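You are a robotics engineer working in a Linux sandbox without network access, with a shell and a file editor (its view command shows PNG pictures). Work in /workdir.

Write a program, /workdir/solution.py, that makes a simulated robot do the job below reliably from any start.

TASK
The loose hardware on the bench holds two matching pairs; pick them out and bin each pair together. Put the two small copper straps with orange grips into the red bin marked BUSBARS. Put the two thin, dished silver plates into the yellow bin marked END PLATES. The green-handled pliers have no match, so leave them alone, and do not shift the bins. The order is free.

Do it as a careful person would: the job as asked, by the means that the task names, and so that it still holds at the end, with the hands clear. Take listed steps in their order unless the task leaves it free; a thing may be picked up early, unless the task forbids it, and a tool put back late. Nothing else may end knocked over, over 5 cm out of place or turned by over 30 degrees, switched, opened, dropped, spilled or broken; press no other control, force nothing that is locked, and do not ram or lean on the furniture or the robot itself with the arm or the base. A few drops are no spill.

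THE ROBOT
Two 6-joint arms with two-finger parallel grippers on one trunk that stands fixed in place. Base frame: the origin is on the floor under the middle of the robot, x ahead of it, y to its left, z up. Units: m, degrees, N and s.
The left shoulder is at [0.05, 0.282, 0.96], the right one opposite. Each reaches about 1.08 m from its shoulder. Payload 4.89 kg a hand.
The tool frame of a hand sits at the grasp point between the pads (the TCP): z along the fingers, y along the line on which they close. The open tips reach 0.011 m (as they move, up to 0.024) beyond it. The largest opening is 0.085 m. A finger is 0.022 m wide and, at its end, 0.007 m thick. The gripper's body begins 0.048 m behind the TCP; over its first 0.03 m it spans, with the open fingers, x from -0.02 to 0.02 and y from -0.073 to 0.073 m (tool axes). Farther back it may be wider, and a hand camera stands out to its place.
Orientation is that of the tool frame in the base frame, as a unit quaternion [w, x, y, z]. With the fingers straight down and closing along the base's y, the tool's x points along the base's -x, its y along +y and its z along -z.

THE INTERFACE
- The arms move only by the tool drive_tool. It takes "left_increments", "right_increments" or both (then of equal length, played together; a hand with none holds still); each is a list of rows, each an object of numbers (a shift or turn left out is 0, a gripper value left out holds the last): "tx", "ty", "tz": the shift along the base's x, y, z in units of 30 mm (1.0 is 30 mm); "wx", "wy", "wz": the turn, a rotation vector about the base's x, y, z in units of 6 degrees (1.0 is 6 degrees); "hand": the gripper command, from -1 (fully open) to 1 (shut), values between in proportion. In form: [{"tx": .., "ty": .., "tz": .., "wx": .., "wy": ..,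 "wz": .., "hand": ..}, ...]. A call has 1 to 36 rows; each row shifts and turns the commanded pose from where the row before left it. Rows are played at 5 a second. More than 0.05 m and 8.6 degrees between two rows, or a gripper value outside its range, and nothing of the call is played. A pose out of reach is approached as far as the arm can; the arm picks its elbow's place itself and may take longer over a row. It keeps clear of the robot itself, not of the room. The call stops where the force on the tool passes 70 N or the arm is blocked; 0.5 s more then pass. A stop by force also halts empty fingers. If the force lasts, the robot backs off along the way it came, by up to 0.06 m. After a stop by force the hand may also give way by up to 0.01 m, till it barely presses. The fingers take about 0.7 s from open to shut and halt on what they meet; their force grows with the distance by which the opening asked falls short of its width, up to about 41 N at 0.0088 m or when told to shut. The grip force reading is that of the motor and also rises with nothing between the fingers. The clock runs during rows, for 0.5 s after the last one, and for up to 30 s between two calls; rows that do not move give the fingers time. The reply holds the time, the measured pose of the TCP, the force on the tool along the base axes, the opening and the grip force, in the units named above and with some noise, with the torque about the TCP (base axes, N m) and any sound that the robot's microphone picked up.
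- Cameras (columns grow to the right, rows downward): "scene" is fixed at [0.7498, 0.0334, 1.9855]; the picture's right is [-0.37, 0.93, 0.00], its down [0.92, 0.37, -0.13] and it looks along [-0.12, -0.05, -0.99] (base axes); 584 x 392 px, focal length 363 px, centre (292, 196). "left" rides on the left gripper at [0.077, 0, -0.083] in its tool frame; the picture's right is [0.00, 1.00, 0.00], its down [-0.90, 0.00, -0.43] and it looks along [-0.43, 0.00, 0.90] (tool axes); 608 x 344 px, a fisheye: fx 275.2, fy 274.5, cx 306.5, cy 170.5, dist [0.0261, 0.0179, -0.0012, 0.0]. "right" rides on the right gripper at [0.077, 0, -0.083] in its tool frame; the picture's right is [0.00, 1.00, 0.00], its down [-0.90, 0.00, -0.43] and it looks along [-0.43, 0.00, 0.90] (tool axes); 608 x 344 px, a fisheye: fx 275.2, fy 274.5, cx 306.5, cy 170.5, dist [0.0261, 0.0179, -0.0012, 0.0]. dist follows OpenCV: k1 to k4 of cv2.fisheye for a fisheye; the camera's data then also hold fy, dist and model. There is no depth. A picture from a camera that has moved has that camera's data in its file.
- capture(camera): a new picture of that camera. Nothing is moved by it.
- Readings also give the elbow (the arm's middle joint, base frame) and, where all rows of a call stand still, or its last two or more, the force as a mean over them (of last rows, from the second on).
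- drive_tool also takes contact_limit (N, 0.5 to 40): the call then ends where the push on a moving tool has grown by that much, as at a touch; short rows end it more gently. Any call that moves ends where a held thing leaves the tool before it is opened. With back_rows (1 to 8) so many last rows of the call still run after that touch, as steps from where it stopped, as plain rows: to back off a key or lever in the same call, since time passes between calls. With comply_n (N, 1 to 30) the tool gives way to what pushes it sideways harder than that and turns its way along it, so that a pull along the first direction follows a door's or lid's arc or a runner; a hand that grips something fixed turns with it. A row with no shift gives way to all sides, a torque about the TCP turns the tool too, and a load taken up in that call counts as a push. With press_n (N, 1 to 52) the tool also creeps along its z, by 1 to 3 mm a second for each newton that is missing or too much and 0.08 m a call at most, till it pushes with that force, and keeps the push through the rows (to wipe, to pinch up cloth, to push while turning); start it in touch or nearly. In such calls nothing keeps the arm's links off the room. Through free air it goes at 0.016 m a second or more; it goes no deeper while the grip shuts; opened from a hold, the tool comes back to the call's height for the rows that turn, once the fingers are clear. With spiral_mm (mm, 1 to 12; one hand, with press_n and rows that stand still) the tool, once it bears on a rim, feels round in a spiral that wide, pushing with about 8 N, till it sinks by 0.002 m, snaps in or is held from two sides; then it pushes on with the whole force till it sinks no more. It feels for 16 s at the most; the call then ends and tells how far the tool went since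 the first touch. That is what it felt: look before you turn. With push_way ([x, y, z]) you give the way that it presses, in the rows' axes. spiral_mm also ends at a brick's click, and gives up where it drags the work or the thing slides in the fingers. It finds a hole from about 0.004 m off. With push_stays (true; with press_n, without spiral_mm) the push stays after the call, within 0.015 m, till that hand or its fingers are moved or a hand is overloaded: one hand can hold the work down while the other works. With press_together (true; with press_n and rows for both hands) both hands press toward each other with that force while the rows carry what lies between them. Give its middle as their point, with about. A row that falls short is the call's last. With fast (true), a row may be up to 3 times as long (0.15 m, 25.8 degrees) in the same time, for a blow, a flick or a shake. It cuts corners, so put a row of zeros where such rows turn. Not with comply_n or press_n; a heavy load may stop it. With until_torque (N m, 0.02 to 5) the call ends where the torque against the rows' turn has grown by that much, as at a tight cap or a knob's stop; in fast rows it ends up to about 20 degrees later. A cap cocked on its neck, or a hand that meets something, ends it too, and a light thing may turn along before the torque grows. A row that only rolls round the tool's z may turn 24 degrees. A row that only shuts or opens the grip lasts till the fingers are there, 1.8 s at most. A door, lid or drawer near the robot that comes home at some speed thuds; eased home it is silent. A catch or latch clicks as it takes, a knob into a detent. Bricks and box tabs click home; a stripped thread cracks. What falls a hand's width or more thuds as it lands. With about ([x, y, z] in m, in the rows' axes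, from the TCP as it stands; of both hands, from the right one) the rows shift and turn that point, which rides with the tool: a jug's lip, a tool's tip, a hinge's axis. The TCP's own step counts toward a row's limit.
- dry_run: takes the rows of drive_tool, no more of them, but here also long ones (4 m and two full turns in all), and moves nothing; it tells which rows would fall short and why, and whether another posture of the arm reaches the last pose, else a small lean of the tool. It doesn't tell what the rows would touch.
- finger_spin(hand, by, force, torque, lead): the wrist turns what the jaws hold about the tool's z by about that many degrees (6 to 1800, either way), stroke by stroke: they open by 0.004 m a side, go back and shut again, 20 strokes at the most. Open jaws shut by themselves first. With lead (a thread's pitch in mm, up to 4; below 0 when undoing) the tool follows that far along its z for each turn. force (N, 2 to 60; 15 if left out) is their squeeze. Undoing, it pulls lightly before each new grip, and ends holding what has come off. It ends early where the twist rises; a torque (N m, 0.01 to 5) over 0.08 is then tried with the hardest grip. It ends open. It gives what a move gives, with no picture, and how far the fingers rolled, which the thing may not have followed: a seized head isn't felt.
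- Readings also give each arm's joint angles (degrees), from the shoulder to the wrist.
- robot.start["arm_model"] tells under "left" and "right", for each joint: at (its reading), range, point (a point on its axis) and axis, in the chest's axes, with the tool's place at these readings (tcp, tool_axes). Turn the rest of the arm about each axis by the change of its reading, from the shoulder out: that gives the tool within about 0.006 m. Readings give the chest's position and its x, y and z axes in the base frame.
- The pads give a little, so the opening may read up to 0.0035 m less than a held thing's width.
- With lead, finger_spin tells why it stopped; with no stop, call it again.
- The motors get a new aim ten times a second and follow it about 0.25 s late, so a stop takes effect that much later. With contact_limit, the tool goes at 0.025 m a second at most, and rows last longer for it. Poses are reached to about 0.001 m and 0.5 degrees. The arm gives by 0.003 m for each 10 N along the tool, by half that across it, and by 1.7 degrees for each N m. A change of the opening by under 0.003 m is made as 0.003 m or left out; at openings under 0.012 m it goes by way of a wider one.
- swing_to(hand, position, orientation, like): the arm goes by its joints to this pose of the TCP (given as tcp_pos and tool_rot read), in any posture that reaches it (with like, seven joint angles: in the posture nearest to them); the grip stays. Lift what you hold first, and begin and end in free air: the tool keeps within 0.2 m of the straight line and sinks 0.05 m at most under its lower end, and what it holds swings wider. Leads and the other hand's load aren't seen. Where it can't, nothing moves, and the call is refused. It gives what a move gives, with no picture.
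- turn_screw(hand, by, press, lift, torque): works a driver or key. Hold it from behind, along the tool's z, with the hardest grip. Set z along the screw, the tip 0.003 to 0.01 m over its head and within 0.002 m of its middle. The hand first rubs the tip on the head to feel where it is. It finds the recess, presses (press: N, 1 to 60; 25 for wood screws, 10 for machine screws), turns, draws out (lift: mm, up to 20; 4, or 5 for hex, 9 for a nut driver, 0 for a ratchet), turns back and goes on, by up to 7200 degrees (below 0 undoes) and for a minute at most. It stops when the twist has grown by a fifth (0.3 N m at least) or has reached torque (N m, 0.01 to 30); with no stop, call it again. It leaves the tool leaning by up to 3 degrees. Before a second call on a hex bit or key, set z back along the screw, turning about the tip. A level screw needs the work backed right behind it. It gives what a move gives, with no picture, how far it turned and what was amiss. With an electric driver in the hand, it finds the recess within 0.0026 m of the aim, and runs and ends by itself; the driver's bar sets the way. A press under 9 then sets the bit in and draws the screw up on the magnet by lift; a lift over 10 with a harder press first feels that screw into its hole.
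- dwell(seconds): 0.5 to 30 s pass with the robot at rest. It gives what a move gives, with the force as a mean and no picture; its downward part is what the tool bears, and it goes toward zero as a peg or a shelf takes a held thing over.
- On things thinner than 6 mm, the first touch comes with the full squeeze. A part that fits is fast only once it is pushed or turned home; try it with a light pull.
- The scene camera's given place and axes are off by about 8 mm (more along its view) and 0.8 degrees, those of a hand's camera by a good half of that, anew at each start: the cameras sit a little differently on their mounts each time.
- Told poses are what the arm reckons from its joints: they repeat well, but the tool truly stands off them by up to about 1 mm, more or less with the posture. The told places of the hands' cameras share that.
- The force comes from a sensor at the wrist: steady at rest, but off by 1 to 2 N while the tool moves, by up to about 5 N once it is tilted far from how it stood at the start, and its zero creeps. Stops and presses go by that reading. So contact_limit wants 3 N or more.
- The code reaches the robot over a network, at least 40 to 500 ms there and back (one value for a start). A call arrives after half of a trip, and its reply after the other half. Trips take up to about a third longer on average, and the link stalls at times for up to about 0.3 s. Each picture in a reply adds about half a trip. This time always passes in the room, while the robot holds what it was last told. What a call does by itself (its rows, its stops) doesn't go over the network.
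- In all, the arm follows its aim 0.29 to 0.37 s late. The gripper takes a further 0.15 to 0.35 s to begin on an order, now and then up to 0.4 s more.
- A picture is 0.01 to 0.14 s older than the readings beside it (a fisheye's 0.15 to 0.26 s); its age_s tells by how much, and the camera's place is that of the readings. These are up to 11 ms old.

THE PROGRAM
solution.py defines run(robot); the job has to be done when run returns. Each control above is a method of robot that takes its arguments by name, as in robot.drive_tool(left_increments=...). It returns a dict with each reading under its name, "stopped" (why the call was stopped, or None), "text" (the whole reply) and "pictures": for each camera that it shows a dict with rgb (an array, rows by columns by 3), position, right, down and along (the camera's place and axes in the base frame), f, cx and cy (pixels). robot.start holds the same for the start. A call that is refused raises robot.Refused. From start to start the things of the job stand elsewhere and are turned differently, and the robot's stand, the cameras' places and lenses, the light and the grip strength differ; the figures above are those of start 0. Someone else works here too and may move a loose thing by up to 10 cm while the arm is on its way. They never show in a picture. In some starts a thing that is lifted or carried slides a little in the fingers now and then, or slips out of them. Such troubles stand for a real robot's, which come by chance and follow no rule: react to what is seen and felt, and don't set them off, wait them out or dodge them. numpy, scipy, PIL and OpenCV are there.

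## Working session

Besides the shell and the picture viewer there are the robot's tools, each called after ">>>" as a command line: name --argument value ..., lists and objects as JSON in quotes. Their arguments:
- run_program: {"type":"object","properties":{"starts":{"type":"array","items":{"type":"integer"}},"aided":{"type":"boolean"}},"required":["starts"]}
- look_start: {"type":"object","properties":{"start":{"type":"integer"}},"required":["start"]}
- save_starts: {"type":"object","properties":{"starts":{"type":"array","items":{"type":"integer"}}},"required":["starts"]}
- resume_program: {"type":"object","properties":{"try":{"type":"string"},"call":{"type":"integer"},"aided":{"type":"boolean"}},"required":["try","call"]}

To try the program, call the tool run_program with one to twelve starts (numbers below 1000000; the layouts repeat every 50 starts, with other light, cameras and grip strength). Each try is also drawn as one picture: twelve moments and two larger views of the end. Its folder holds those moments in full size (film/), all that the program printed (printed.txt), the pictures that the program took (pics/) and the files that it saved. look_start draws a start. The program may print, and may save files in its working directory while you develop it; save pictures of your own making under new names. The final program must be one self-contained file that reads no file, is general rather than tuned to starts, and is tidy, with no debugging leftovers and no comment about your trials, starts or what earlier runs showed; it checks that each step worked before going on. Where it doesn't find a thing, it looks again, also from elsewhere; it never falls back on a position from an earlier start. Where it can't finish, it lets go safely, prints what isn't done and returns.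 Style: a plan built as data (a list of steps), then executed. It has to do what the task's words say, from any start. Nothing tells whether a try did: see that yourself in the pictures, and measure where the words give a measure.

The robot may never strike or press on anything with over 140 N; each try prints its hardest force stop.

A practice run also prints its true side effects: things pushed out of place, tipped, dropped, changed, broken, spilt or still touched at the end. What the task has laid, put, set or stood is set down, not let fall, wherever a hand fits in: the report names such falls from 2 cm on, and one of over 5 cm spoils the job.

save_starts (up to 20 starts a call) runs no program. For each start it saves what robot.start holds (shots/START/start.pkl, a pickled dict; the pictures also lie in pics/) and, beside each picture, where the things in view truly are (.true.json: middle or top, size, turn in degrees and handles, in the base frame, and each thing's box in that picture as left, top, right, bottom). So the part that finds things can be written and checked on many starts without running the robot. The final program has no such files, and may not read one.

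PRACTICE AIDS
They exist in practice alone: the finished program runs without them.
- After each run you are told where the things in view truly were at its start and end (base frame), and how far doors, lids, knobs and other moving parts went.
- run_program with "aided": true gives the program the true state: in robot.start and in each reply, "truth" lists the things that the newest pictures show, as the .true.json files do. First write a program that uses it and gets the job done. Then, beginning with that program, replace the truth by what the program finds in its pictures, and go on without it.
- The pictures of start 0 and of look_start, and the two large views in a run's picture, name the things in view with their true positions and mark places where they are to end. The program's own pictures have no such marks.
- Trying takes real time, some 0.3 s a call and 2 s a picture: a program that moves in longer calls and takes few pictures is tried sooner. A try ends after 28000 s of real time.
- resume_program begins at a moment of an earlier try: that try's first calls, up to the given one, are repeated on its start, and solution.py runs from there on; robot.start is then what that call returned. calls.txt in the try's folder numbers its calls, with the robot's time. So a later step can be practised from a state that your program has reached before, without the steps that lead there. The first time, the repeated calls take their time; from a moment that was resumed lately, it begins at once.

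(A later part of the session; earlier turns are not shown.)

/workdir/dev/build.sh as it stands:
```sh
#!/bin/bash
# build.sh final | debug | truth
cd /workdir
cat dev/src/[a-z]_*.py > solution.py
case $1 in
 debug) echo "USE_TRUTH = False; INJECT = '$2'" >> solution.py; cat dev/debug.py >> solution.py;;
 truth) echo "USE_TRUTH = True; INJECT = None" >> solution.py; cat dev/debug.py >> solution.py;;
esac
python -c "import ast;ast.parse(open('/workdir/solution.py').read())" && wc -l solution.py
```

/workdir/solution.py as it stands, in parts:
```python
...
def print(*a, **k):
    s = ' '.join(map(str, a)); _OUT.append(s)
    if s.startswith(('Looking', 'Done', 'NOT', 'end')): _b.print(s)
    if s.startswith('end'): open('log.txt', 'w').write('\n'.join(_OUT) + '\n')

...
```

>>> run_program --starts '[81,72]' --aided true

```text
start 81: the program ran to its end; ended at 880 s after 366 calls; force stops 0; side effects: none; picture: runs/038_start81/film.png
truly, at the start (base frame, m): copper busbar middle [0.52, 0.134, 0.867], turned -101.0 degrees; parts bin middle [0.827, -0.117, 0.922], turned -72.0 degrees; copper busbar middle [0.563, -0.24, 0.867], turned -10.0 degrees; end plate middle [0.587, -0.018, 0.863], turned 44.0 degrees; parts bin middle [0.82, -0.313, 0.922], turned -90.0 degrees; end plate middle [0.587, -0.382, 0.863], turned -26.0 degrees
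truly, at the end (base frame, m): copper busbar middle [0.805, -0.129, 0.871], turned -76.0 degrees; parts bin middle [0.827, -0.117, 0.922], turned -72.0 degrees; copper busbar middle [0.781, -0.137, 0.881], turned -34.0 degrees; end plate middle [0.857, -0.31, 0.867], turned 0.0 degrees; parts bin middle [0.82, -0.313, 0.922], turned -90.0 degrees; end plate middle [0.857, -0.312, 0.873], turned 0.0 degrees
truly, parts that move: tester start button slides from 0 (shut) to 5 (open) mm: -0 at the start, -0 to -0 on the way, -0 at the end; tester mode dial turns from 0 (shut) to 100 (open) degrees: 0 at the start, 0 to 0 on the way, 0 at the end; tester power switch turns from 0 (shut) to 90 (open) degrees: 0 at the start, 0 to 0 on the way, 0 at the end; press screw handwheel turns from 0 (shut) to 1800 (open) degrees: 0 at the start, 0 to 0 on the way, 0 at the end; tester probe lid turns from 0 (shut) to 108 (open) degrees: 108 at the start, 108 to 108 on the way, 108 at the end; reader trigger button slides from 0 (shut) to 5 (open) mm: -0 at the start, -0 to -0 on the way, -0 at the end; press jaw slides from 0 (shut) to 20 (open) mm: 0 at the start, 0 to 0 on the way, 0 at the end
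Looking again: INJECT set_down.
Looking again: INJECT set_down.
Looking again: INJECT set_down.
Looking again: the strap slipped out of the fingers.
Looking again: INJECT lay.
Looking again: INJECT perch.
Looking again: INJECT perch.
Done: 2 of 2 straps were seen in the red bin.
Done: 2 of 2 plates were seen in the yellow bin.
end t=879 calls 366 pics 53 cpu 137

start 72: the program ran to its end; ended at 703 s after 321 calls; force stops 0; side effects: none; picture: runs/038_start72/film.png
truly, at the start (base frame, m): copper busbar middle [0.752, 0.368, 0.867], turned 31.0 degrees; parts bin middle [0.87, 0.2, 0.922], turned -90.0 degrees; copper busbar middle [0.613, -0.139, 0.867], turned -145.0 degrees; end plate middle [0.63, 0.214, 0.863], turned -104.0 degrees; parts bin middle [0.833, -0.041, 0.922], turned -15.0 degrees; end plate middle [0.701, -0.235, 0.863], turned -179.0 degrees
truly, at the end (base frame, m): copper busbar middle [0.896, 0.189, 0.871], turned 90.0 degrees; parts bin middle [0.87, 0.2, 0.922], turned -90.0 degrees; copper busbar middle [0.843, 0.215, 0.871], turned -90.0 degrees; end plate middle [0.844, -0.006, 0.867], turned -105.0 degrees; parts bin middle [0.833, -0.041, 0.922], turned -15.0 degrees; end plate middle [0.822, -0.076, 0.873], turned 75.0 degrees
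truly, parts that move: tester probe lid turns from 0 (shut) to 108 (open) degrees: 108 at the start, 108 to 108 on the way, 108 at the end; tester power switch turns from 0 (shut) to 90 (open) degrees: 0 at the start, 0 to 0 on the way, 0 at the end; tester mode dial turns from 0 (shut) to 100 (open) degrees: 0 at the start, 0 to 0 on the way, 0 at the end; tester start button slides from 0 (shut) to 5 (open) mm: -0 at the start, -0 to -0 on the way, -0 at the end; press screw handwheel turns from 0 (shut) to 1800 (open) degrees: 0 at the start, 0 to 0 on the way, 0 at the end; reader trigger button slides from 0 (shut) to 5 (open) mm: -0 at the start, -0 to -0 on the way, -0 at the end
Looking again: INJECT set_down.
Looking again: INJECT set_down.
Looking again: INJECT set_down.
Looking again: INJECT lay.
Looking again: INJECT perch.
Looking again: INJECT perch.
Done: 2 of 2 straps were seen in the red bin.
Done: 2 of 2 plates were seen in the yellow bin.
end t=703 calls 321 pics 45 cpu 119
```

```bash
cd /workdir; dev/build.sh final; python dev/unused.py; tail -5 solution.py; grep -n -i "truth\|pickle\|open(\|debug\|start [0-9]" solution.py; md5sum solution.py
```

```text
1968 solution.py
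unused ['run']
attrs []
undefined set()

def run(robot):
    job = Job(robot)
    job.work()
    job.report()
1ec40b3341d2038897d0ec694fc9eb28  solution.py
```

>>> run_program --starts '[40,41,42,43,44,45,46,47,48,49]'

```text
start 40: the program ran to its end; ended at 612 s after 300 calls; force stops 0; side effects: none; picture: runs/039_start40/film.png
truly, at the start (base frame, m): copper busbar middle [0.652, 0.134, 0.867], turned 49.0 degrees; parts bin middle [0.878, 0.011, 0.922], turned -157.0 degrees; copper busbar middle [0.598, -0.247, 0.867], turned 52.0 degrees; end plate middle [0.637, -0.043, 0.863], turned 172.0 degrees; parts bin middle [0.87, -0.216, 0.922], turned -90.0 degrees; end plate middle [0.708, -0.433, 0.863], turned -80.0 degrees
truly, at the end (base frame, m): copper busbar middle [0.91, -0.028, 0.871], turned 22.0 degrees; parts bin middle [0.878, 0.011, 0.922], turned -157.0 degrees; copper busbar middle [0.883, 0.045, 0.871], turned 23.0 degrees; end plate middle [0.907, -0.214, 0.867], turned -180.0 degrees; parts bin middle [0.871, -0.216, 0.922], turned -90.0 degrees; end plate middle [0.907, -0.212, 0.873], turned 0.0 degrees
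truly, parts that move: tester power switch turns from 0 (shut) to 90 (open) degrees: 0 at the start, 0 to 0 on the way, 0 at the end; tester mode dial turns from 0 (shut) to 100 (open) degrees: 0 at the start, 0 to 0 on the way, 0 at the end; tester start button slides from 0 (shut) to 5 (open) mm: -0 at the start, -0 to -0 on the way, -0 at the end; press screw handwheel turns from 0 (shut) to 1800 (open) degrees: 0 at the start, 0 to 0 on the way, 0 at the end; press jaw slides from 0 (shut) to 20 (open) mm: 0 at the start, 0 to 0 on the way, 0 at the end; tester probe lid turns from 0 (shut) to 108 (open) degrees: 108 at the start, 108 to 108 on the way, 108 at the end; reader trigger button slides from 0 (shut) to 5 (open) mm: -0 at the start, -0 to -0 on the way, -0 at the end; bench scale tare button slides from 0 (shut) to 2 (open) mm: -0 at the start, -0 to -0 on the way, -0 at the end
Done: 2 of 2 straps were seen in the red bin.
Done: 2 of 2 plates were seen in the yellow bin.

start 41: the program ran to its end; ended at 656 s after 313 calls; force stops 0; side effects: none; picture: runs/039_start41/film.png
truly, at the start (base frame, m): copper busbar middle [0.683, 0.571, 0.867], turned 54.0 degrees; parts bin middle [0.876, 0.152, 0.922], turned -177.0 degrees; copper busbar middle [0.681, 0.0, 0.867], turned 91.0 degrees; end plate middle [0.665, 0.152, 0.863], turned -88.0 degrees; parts bin middle [0.852, -0.142, 0.922], turned -16.0 degrees; end plate middle [0.636, -0.366, 0.863], turned -44.0 degrees
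truly, at the end (base frame, m): copper busbar middle [0.879, 0.182, 0.871], turned 44.0 degrees; parts bin middle [0.876, 0.152, 0.922], turned -177.0 degrees; copper busbar middle [0.881, 0.107, 0.871], turned 44.0 degrees; end plate middle [0.861, -0.106, 0.867], turned -106.0 degrees; parts bin middle [0.852, -0.142, 0.922], turned -16.0 degrees; end plate middle [0.856, -0.105, 0.873], turned 74.0 degrees
truly, parts that move: tester probe lid turns from 0 (shut) to 108 (open) degrees: 108 at the start, 108 to 108 on the way, 108 at the end; tester power switch turns from 0 (shut) to 90 (open) degrees: 0 at the start, 0 to 0 on the way, 0 at the end; tester start button slides from 0 (shut) to 5 (open) mm: -0 at the start, -0 to -0 on the way, -0 at the end; tester mode dial turns from 0 (shut) to 100 (open) degrees: 0 at the start, 0 to 0 on the way, 0 at the end; press screw handwheel turns from 0 (shut) to 1800 (open) degrees: 0 at the start, 0 to 0 on the way, 0 at the end; press jaw slides from 0 (shut) to 20 (open) mm: 0 at the start, 0 to 0 on the way, 0 at the end; reader trigger button slides from 0 (shut) to 5 (open) mm: -0 at the start, -0 to -0 on the way, -0 at the end
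Done: 2 of 2 straps were seen in the red bin.
Done: 2 of 2 plates were seen in the yellow bin.

start 42: the program ran to its end; ended at 719 s after 298 calls; force stops 0; side effects: none; picture: runs/039_start42/film.png
truly, at the start (base frame, m): copper busbar middle [0.695, 0.189, 0.867], turned -109.0 degrees; parts bin middle [0.867, -0.074, 0.922], turned 84.0 degrees; copper busbar middle [0.586, -0.17, 0.867], turned -137.0 degrees; end plate middle [0.653, -0.012, 0.863], turned -58.0 degrees; parts bin middle [0.87, -0.288, 0.922], turned -90.0 degrees; end plate middle [0.66, -0.432, 0.863], turned 67.0 degrees; pliers middle [0.671, 0.274, 0.868], turned 0.0 degrees
truly, at the end (base frame, m): copper busbar middle [0.914, -0.081, 0.871], turned -96.0 degrees; parts bin middle [0.867, -0.074, 0.922], turned 84.0 degrees; copper busbar middle [0.872, -0.091, 0.871], turned -95.0 degrees; end plate middle [0.907, -0.285, 0.867], turned 0.0 degrees; parts bin middle [0.871, -0.288, 0.922], turned -90.0 degrees; end plate middle [0.907, -0.287, 0.873], turned 0.0 degrees
truly, parts that move: tester mode dial turns from 0 (shut) to 100 (open) degrees: 0 at the start, 0 to 0 on the way, 0 at the end; tester start button slides from 0 (shut) to 5 (open) mm: -0 at the start, -0 to -0 on the way, -0 at the end; tester power switch turns from 0 (shut) to 90 (open) degrees: 0 at the start, 0 to 0 on the way, 0 at the end; press screw handwheel turns from 0 (shut) to 1800 (open) degrees: 0 at the start, 0 to 0 on the way, 0 at the end; press jaw slides from 0 (shut) to 20 (open) mm: 0 at the start, 0 to 0 on the way, 0 at the end; tester probe lid turns from 0 (shut) to 108 (open) degrees: 108 at the start, 108 to 108 on the way, 108 at the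 end; reader trigger button slides from 0 (shut) to 5 (open) mm: -0 at the start, -0 to -0 on the way, -0 at the end; bench scale tare button slides from 0 (shut) to 2 (open) mm: -0 at the start, -0 to -0 on the way, -0 at the end
Done: 2 of 2 straps were seen in the red bin.
Done: 2 of 2 plates were seen in the yellow bin.

start 43: the program ran to its end; ended at 818 s after 427 calls; force stops 0; side effects: none; picture: runs/039_start43/film.png
truly, at the start (base frame, m): copper busbar middle [0.69, 0.401, 0.867], turned 10.0 degrees; parts bin middle [0.853, 0.248, 0.922], turned -93.0 degrees; copper busbar middle [0.588, 0.083, 0.867], turned 165.0 degrees; end plate middle [0.636, 0.238, 0.863], turned 103.0 degrees; parts bin middle [0.877, -0.091, 0.922], turned -46.0 degrees; end plate middle [0.641, -0.323, 0.863], turned 143.0 degrees; pliers middle [0.671, 0.509, 0.868], turned 0.0 degrees
truly, at the end (base frame, m): copper busbar middle [0.827, 0.271, 0.871], turned -3.0 degrees; parts bin middle [0.853, 0.248, 0.922], turned -93.0 degrees; copper busbar middle [0.851, 0.213, 0.871], turned 177.0 degrees; parts bin middle [0.877, -0.091, 0.922], turned -46.0 degrees; end plate middle [0.904, -0.066, 0.873], turned -137.0 degrees
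truly, parts that move: tester probe lid turns from 0 (shut) to 108 (open) degrees: 108 at the start, 108 to 108 on the way, 108 at the end; tester power switch turns from 0 (shut) to 90 (open) degrees: 0 at the start, 0 to 0 on the way, 0 at the end; tester mode dial turns from 0 (shut) to 100 (open) degrees: 0 at the start, 0 to 0 on the way, 0 at the end; tester start button slides from 0 (shut) to 5 (open) mm: -0 at the start, -0 to -0 on the way, -0 at the end; press screw handwheel turns from 0 (shut) to 1800 (open) degrees: 0 at the start, 0 to 0 on the way, 0 at the end; press jaw slides from 0 (shut) to 20 (open) mm: 0 at the start, 0 to 0 on the way, 0 at the end; reader trigger button slides from 0 (shut) to 5 (open) mm: -0 at the start, -0 to -0 on the way, -0 at the end
Looking again: the strap slipped out of the fingers.
Looking again: the strap slipped out of the fingers.
Done: 2 of 2 straps were seen in the red bin.
Done: 2 of 2 plates were seen in the yellow bin.

start 44: the program ran to its end; ended at 678 s after 335 calls; force stops 0; side effects: none; picture: runs/039_start44/film.png
truly, at the start (base frame, m): copper busbar middle [0.741, 0.431, 0.867], turned -160.0 degrees; parts bin middle [0.878, 0.162, 0.922], turned 143.0 degrees; copper busbar middle [0.58, -0.145, 0.867], turned 72.0 degrees; end plate middle [0.645, 0.091, 0.863], turned -35.0 degrees; parts bin middle [0.87, -0.214, 0.922], turned -90.0 degrees; end plate middle [0.646, -0.41, 0.863], turned -70.0 degrees; pliers middle [0.671, 0.348, 0.868], turned 0.0 degrees
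truly, at the end (base frame, m): copper busbar middle [0.919, 0.198, 0.871], turned -38.0 degrees; parts bin middle [0.878, 0.162, 0.922], turned 143.0 degrees; copper busbar middle [0.868, 0.175, 0.871], turned 142.0 degrees; parts bin middle [0.87, -0.214, 0.922], turned -90.0 degrees; end plate middle [0.907, -0.208, 0.873], turned 0.0 degrees
truly, parts that move: tester power switch turns from 0 (shut) to 90 (open) degrees: 0 at the start, 0 to 0 on the way, 0 at the end; tester probe lid turns from 0 (shut) to 108 (open) degrees: 108 at the start, 108 to 108 on the way, 108 at the end; tester mode dial turns from 0 (shut) to 100 (open) degrees: 0 at the start, 0 to 0 on the way, 0 at the end; press screw handwheel turns from 0 (shut) to 1800 (open) degrees: 0 at the start, 0 to 0 on the way, 0 at the end; tester start button slides from 0 (shut) to 5 (open) mm: -0 at the start, -0 to -0 on the way, -0 at the end; press jaw slides from 0 (shut) to 20 (open) mm: 0 at the start, 0 to 0 on the way, 0 at the end; reader trigger button slides from 0 (shut) to 5 (open) mm: -0 at the start, -0 to -0 on the way, -0 at the end; bench scale tare button slides from 0 (shut) to 2 (open) mm: -0 at the start, -0 to -0 on the way, -0 at the end
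Done: 2 of 2 straps were seen in the red bin.
Done: 2 of 2 plates were seen in the yellow bin.

start 45: the program ran to its end; ended at 790 s after 390 calls; force stops 0; side effects: none; picture: runs/039_start45/film.png
truly, at the start (base frame, m): copper busbar middle [0.665, 0.23, 0.867], turned -166.0 degrees; parts bin middle [0.876, 0.142, 0.922], turned 109.0 degrees; copper busbar middle [0.657, -0.105, 0.867], turned 2.0 degrees; end plate middle [0.611, 0.019, 0.863], turned -40.0 degrees; parts bin middle [0.901, -0.204, 0.922], turned 49.0 degrees; end plate middle [0.736, -0.479, 0.863], turned 89.0 degrees
truly, at the end (base frame, m): copper busbar middle [0.869, 0.167, 0.871], turned 18.0 degrees; parts bin middle [0.876, 0.142, 0.922], turned 109.0 degrees; copper busbar middle [0.892, 0.102, 0.871], turned -161.0 degrees; end plate middle [0.936, -0.228, 0.867], turned -41.0 degrees; parts bin middle [0.905, -0.207, 0.922], turned 49.0 degrees; end plate middle [0.941, -0.223, 0.873], turned 139.0 degrees
truly, parts that move: tester probe lid turns from 0 (shut) to 108 (open) degrees: 108 at the start, 108 to 108 on the way, 108 at the end; tester power switch turns from 0 (shut) to 90 (open) degrees: 0 at the start, 0 to 0 on the way, 0 at the end; tester start button slides from 0 (shut) to 5 (open) mm: -0 at the start, -0 to -0 on the way, -0 at the end; tester mode dial turns from 0 (shut) to 100 (open) degrees: 0 at the start, 0 to 0 on the way, 0 at the end; press screw handwheel turns from 0 (shut) to 1800 (open) degrees: 0 at the start, 0 to 0 on the way, 0 at the end; press jaw slides from 0 (shut) to 20 (open) mm: 0 at the start, 0 to 0 on the way, 0 at the end; bench scale tare button slides from 0 (shut) to 2 (open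) mm: -0 at the start, -0 to -0 on the way, -0 at the end; reader trigger button slides from 0 (shut) to 5 (open) mm: -0 at the start, -0 to -0 on the way, -0 at the end
Done: 2 of 2 straps were seen in the red bin.
Done: 2 of 2 plates were seen in the yellow bin.

start 46: the program ran to its end; ended at 605 s after 290 calls; force stops 0; side effects: none; picture: runs/039_start46/film.png
truly, at the start (base frame, m): copper busbar middle [0.566, 0.109, 0.867], turned -96.0 degrees; parts bin middle [0.868, 0.104, 0.922], turned 107.0 degrees; copper busbar middle [0.622, -0.358, 0.867], turned -172.0 degrees; end plate middle [0.657, -0.033, 0.863], turned -78.0 degrees; parts bin middle [0.87, -0.32, 0.922], turned -90.0 degrees; end plate middle [0.706, -0.516, 0.863], turned -129.0 degrees
truly, at the end (base frame, m): copper busbar middle [0.895, 0.109, 0.871], turned -114.0 degrees; parts bin middle [0.868, 0.104, 0.922], turned 107.0 degrees; copper busbar middle [0.858, 0.146, 0.873], turned 19.0 degrees; end plate middle [0.907, -0.322, 0.867], turned 0.0 degrees; parts bin middle [0.87, -0.32, 0.922], turned -90.0 degrees; end plate middle [0.907, -0.316, 0.873], turned 180.0 degrees
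truly, parts that move: tester power switch turns from 0 (shut) to 90 (open) degrees: 0 at the start, 0 to 0 on the way, 0 at the end; tester mode dial turns from 0 (shut) to 100 (open) degrees: 0 at the start, 0 to 0 on the way, 0 at the end; tester probe lid turns from 0 (shut) to 108 (open) degrees: 108 at the start, 108 to 108 on the way, 108 at the end; press screw handwheel turns from 0 (shut) to 1800 (open) degrees: 0 at the start, 0 to 0 on the way, 0 at the end; press jaw slides from 0 (shut) to 20 (open) mm: 0 at the start, 0 to 0 on the way, 0 at the end; tester start button slides from 0 (shut) to 5 (open) mm: -0 at the start, -0 to -0 on the way, -0 at the end; bench scale tare button slides from 0 (shut) to 2 (open) mm: -0 at the start, -0 to -0 on the way, -0 at the end; reader trigger button slides from 0 (shut) to 5 (open) mm: -0 at the start, -0 to -0 on the way, -0 at the end
Done: 2 of 2 straps were seen in the red bin.
Done: 2 of 2 plates were seen in the yellow bin.

start 47: the program ran to its end; ended at 679 s after 350 calls; force stops 0; side effects: none; picture: runs/039_start47/film.png
truly, at the start (base frame, m): copper busbar middle [0.642, 0.146, 0.867], turned -173.0 degrees; parts bin middle [0.817, -0.098, 0.922], turned 16.0 degrees; copper busbar middle [0.524, -0.244, 0.867], turned -95.0 degrees; end plate middle [0.596, -0.074, 0.863], turned -147.0 degrees; parts bin middle [0.82, -0.356, 0.922], turned -90.0 degrees; end plate middle [0.612, -0.585, 0.863], turned 65.0 degrees; pliers middle [0.621, 0.206, 0.868], turned 0.0 degrees
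truly, at the end (base frame, m): copper busbar middle [0.797, -0.08, 0.871], turned -164.0 degrees; parts bin middle [0.817, -0.098, 0.922], turned 16.0 degrees; copper busbar middle [0.81, -0.129, 0.871], turned -164.0 degrees; end plate middle [0.857, -0.353, 0.867], turned -180.0 degrees; parts bin middle [0.82, -0.356, 0.922], turned -90.0 degrees; end plate middle [0.857, -0.357, 0.873], turned 0.0 degrees
truly, parts that move: tester mode dial turns from 0 (shut) to 100 (open) degrees: 0 at the start, 0 to 0 on the way, 0 at the end; tester start button slides from 0 (shut) to 5 (open) mm: -0 at the start, -0 to -0 on the way, -0 at the end; tester power switch turns from 0 (shut) to 90 (open) degrees: 0 at the start, 0 to 0 on the way, 0 at the end; press screw handwheel turns from 0 (shut) to 1800 (open) degrees: 0 at the start, 0 to 0 on the way, 0 at the end; press jaw slides from 0 (shut) to 20 (open) mm: 0 at the start, 0 to 0 on the way, 0 at the end; bench scale tare button slides from 0 (shut) to 2 (open) mm: -0 at the start, -0 to -0 on the way, -0 at the end; tester probe lid turns from 0 (shut) to 108 (open) degrees: 108 at the start, 108 to 108 on the way, 108 at the end; reader trigger button slides from 0 (shut) to 5 (open) mm: -0 at the start, -0 to -0 on the way, -0 at the end
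Looking again: the strap slipped out of the fingers.
Done: 2 of 2 straps were seen in the red bin.
Done: 2 of 2 plates were seen in the yellow bin.

start 48: the program ran to its end; ended at 576 s after 305 calls; force stops 0; side effects: none; picture: runs/039_start48/film.png
truly, at the start (base frame, m): copper busbar middle [0.638, 0.269, 0.867], turned -118.0 degrees; parts bin middle [0.879, 0.258, 0.922], turned 72.0 degrees; copper busbar middle [0.783, 0.008, 0.867], turned -83.0 degrees; end plate middle [0.62, 0.131, 0.863], turned 80.0 degrees; parts bin middle [0.87, -0.149, 0.922], turned -90.0 degrees; end plate middle [0.735, -0.435, 0.863], turned 68.0 degrees
truly, at the end (base frame, m): copper busbar middle [0.886, 0.273, 0.871], turned -108.0 degrees; parts bin middle [0.879, 0.258, 0.922], turned 72.0 degrees; copper busbar middle [0.936, 0.255, 0.871], turned -108.0 degrees; parts bin middle [0.871, -0.149, 0.922], turned -90.0 degrees; end plate middle [0.907, -0.146, 0.873], turned 0.0 degrees
truly, parts that move: tester probe lid turns from 0 (shut) to 108 (open) degrees: 108 at the start, 108 to 108 on the way, 108 at the end; tester power switch turns from 0 (shut) to 90 (open) degrees: 0 at the start, 0 to 0 on the way, 0 at the end; tester mode dial turns from 0 (shut) to 100 (open) degrees: 0 at the start, 0 to 0 on the way, 0 at the end; tester start button slides from 0 (shut) to 5 (open) mm: -0 at the start, -0 to -0 on the way, -0 at the end; press screw handwheel turns from 0 (shut) to 1800 (open) degrees: 0 at the start, 0 to 0 on the way, 0 at the end; press jaw slides from 0 (shut) to 20 (open) mm: 0 at the start, 0 to 0 on the way, 0 at the end; reader trigger button slides from 0 (shut) to 5 (open) mm: -0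 at the start, -0 to -0 on the way, -0 at the end; bench scale tare button slides from 0 (shut) to 2 (open) mm: -0 at the start, -0 to -0 on the way, -0 at the end
Done: 2 of 2 straps were seen in the red bin.
Done: 2 of 2 plates were seen in the yellow bin.

start 49: the program ran to its end; ended at 843 s after 382 calls; force stops 0; side effects: none; picture: runs/039_start49/film.png
truly, at the start (base frame, m): copper busbar middle [0.691, 0.259, 0.867], turned -51.0 degrees; parts bin middle [0.862, 0.016, 0.922], turned 156.0 degrees; copper busbar middle [0.577, -0.075, 0.867], turned 123.0 degrees; end plate middle [0.669, 0.105, 0.863], turned 104.0 degrees; parts bin middle [0.87, -0.218, 0.922], turned -90.0 degrees; end plate middle [0.729, -0.533, 0.863], turned 179.0 degrees
truly, at the end (base frame, m): copper busbar middle [0.859, -0.033, 0.871], turned 136.0 degrees; parts bin middle [0.862, 0.016, 0.922], turned 156.0 degrees; copper busbar middle [0.879, 0.013, 0.871], turned 155.0 degrees; end plate middle [0.907, -0.215, 0.867], turned 0.0 degrees; parts bin middle [0.87, -0.218, 0.922], turned -90.0 degrees; end plate middle [0.908, -0.212, 0.873], turned 180.0 degrees
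truly, parts that move: tester mode dial turns from 0 (shut) to 100 (open) degrees: 0 at the start, 0 to 0 on the way, 0 at the end; tester power switch turns from 0 (shut) to 90 (open) degrees: 0 at the start, 0 to 0 on the way, 0 at the end; tester start button slides from 0 (shut) to 5 (open) mm: -0 at the start, -0 to -0 on the way, -0 at the end; press screw handwheel turns from 0 (shut) to 1800 (open) degrees: 0 at the start, 0 to 0 on the way, 0 at the end; press jaw slides from 0 (shut) to 20 (open) mm: 0 at the start, 0 to 0 on the way, 0 at the end; bench scale tare button slides from 0 (shut) to 2 (open) mm: -0 at the start, -0 to -0 on the way, -0 at the end; tester probe lid turns from 0 (shut) to 108 (open) degrees: 108 at the start, 108 to 108 on the way, 108 at the end; reader trigger button slides from 0 (shut) to 5 (open) mm: -0 at the start, -0 to -0 on the way, -0 at the end
Done: 2 of 2 straps were seen in the red bin.
Done: 2 of 2 plates were seen in the yellow bin.
```

View /workdir/runs/039_start43/film.png

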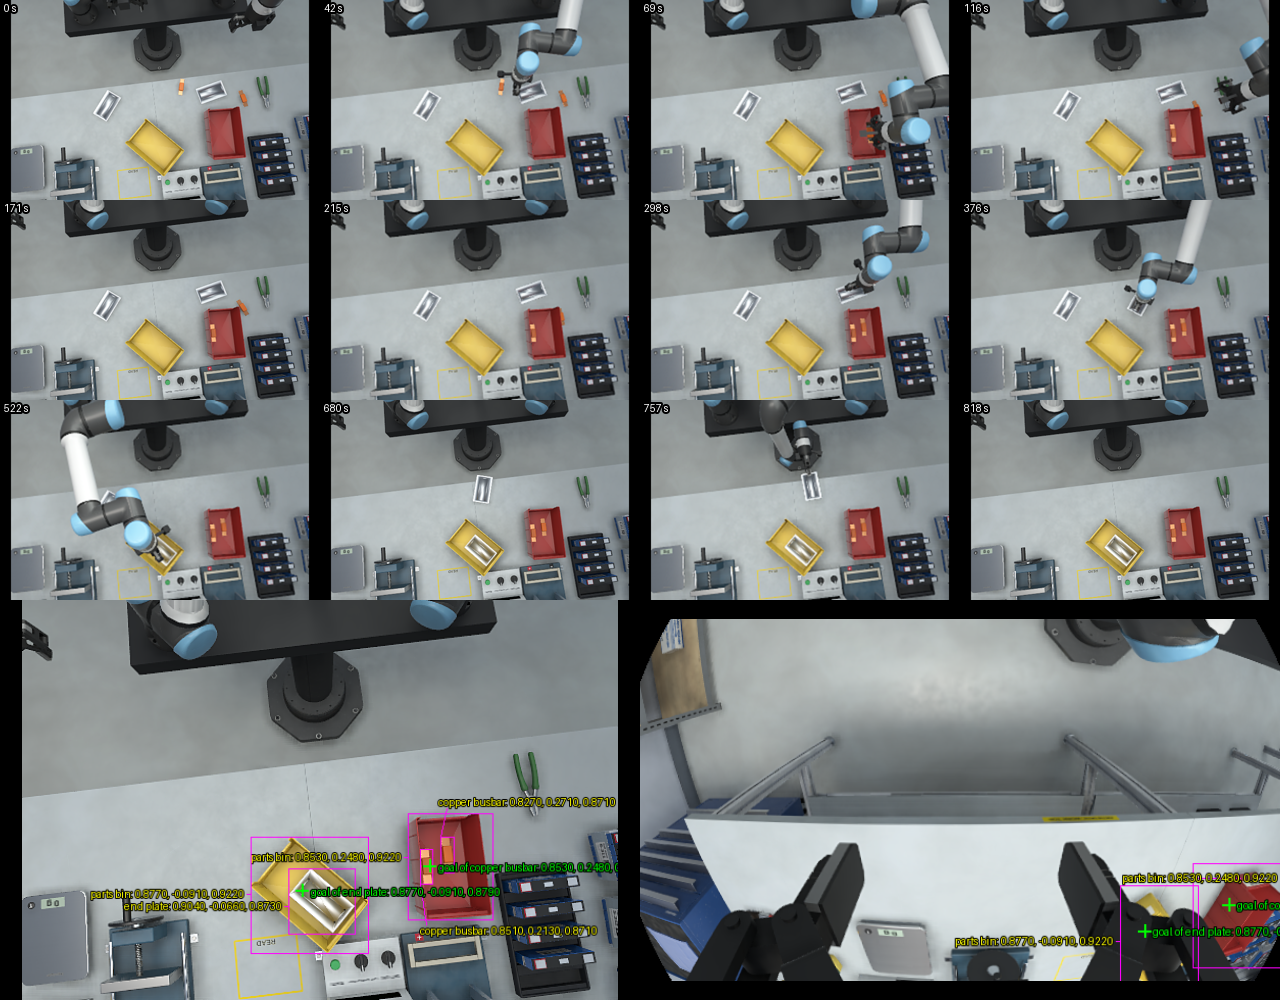

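```bash
cd /workdir; ls runs/039_start43/film; for s in 40 41 42 43 44 45 46 47 48 49; do ls runs/039_start$s/pics | grep png | tail -3 | tr '\n' ' '; echo; done
```

```text
00_0s.png
01_42s.png
02_69s.png
03_116s.png
04_171s.png
05_215s.png
06_298s.png
07_376s.png
08_522s.png
09_680s.png
10_757s.png
11_818s.png
314_right.png 337_right.png 342_scene.png 
329_right.png 352_right.png 356_scene.png 
319_right.png 342_right.png 347_scene.png 
447_right.png 470_right.png 474_scene.png 
365_right.png 370_right.png 375_right.png 
409_right.png 432_right.png 436_scene.png 
304_right.png 327_right.png 332_scene.png 
367_right.png 390_right.png 394_scene.png 
319_right.png 342_right.png 347_scene.png 
405_right.png 428_right.png 432_scene.png 
```

```bash
cd /workdir; python - <<'EOF'
import glob
from PIL import Image, ImageDraw
ims=[]
for s in range(40,50):
    f=sorted(glob.glob(f'runs/039_start{s}/film/*.png'))[-1]
    im=Image.open(f).convert('RGB'); w,h=im.size
    im=im.resize((584,392)).crop((60,90,584,392)); ImageDraw.Draw(im).text((4,4),str(s),fill=(255,255,0)); ims.append(im)
W,H=ims[0].size
M=Image.new('RGB',(W*3,H*4))
for i,im in enumerate(ims): M.paste(im,((i%3)*W,(i//3)*H))
M.save('dev/final_ends.png'); print(M.size)
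EOF
md5sum solution.py runs/039_start40/solution.py
```

```text
(1572, 1208)
1ec40b3341d2038897d0ec694fc9eb28  solution.py
1ec40b3341d2038897d0ec694fc9eb28  runs/039_start40/solution.py
```

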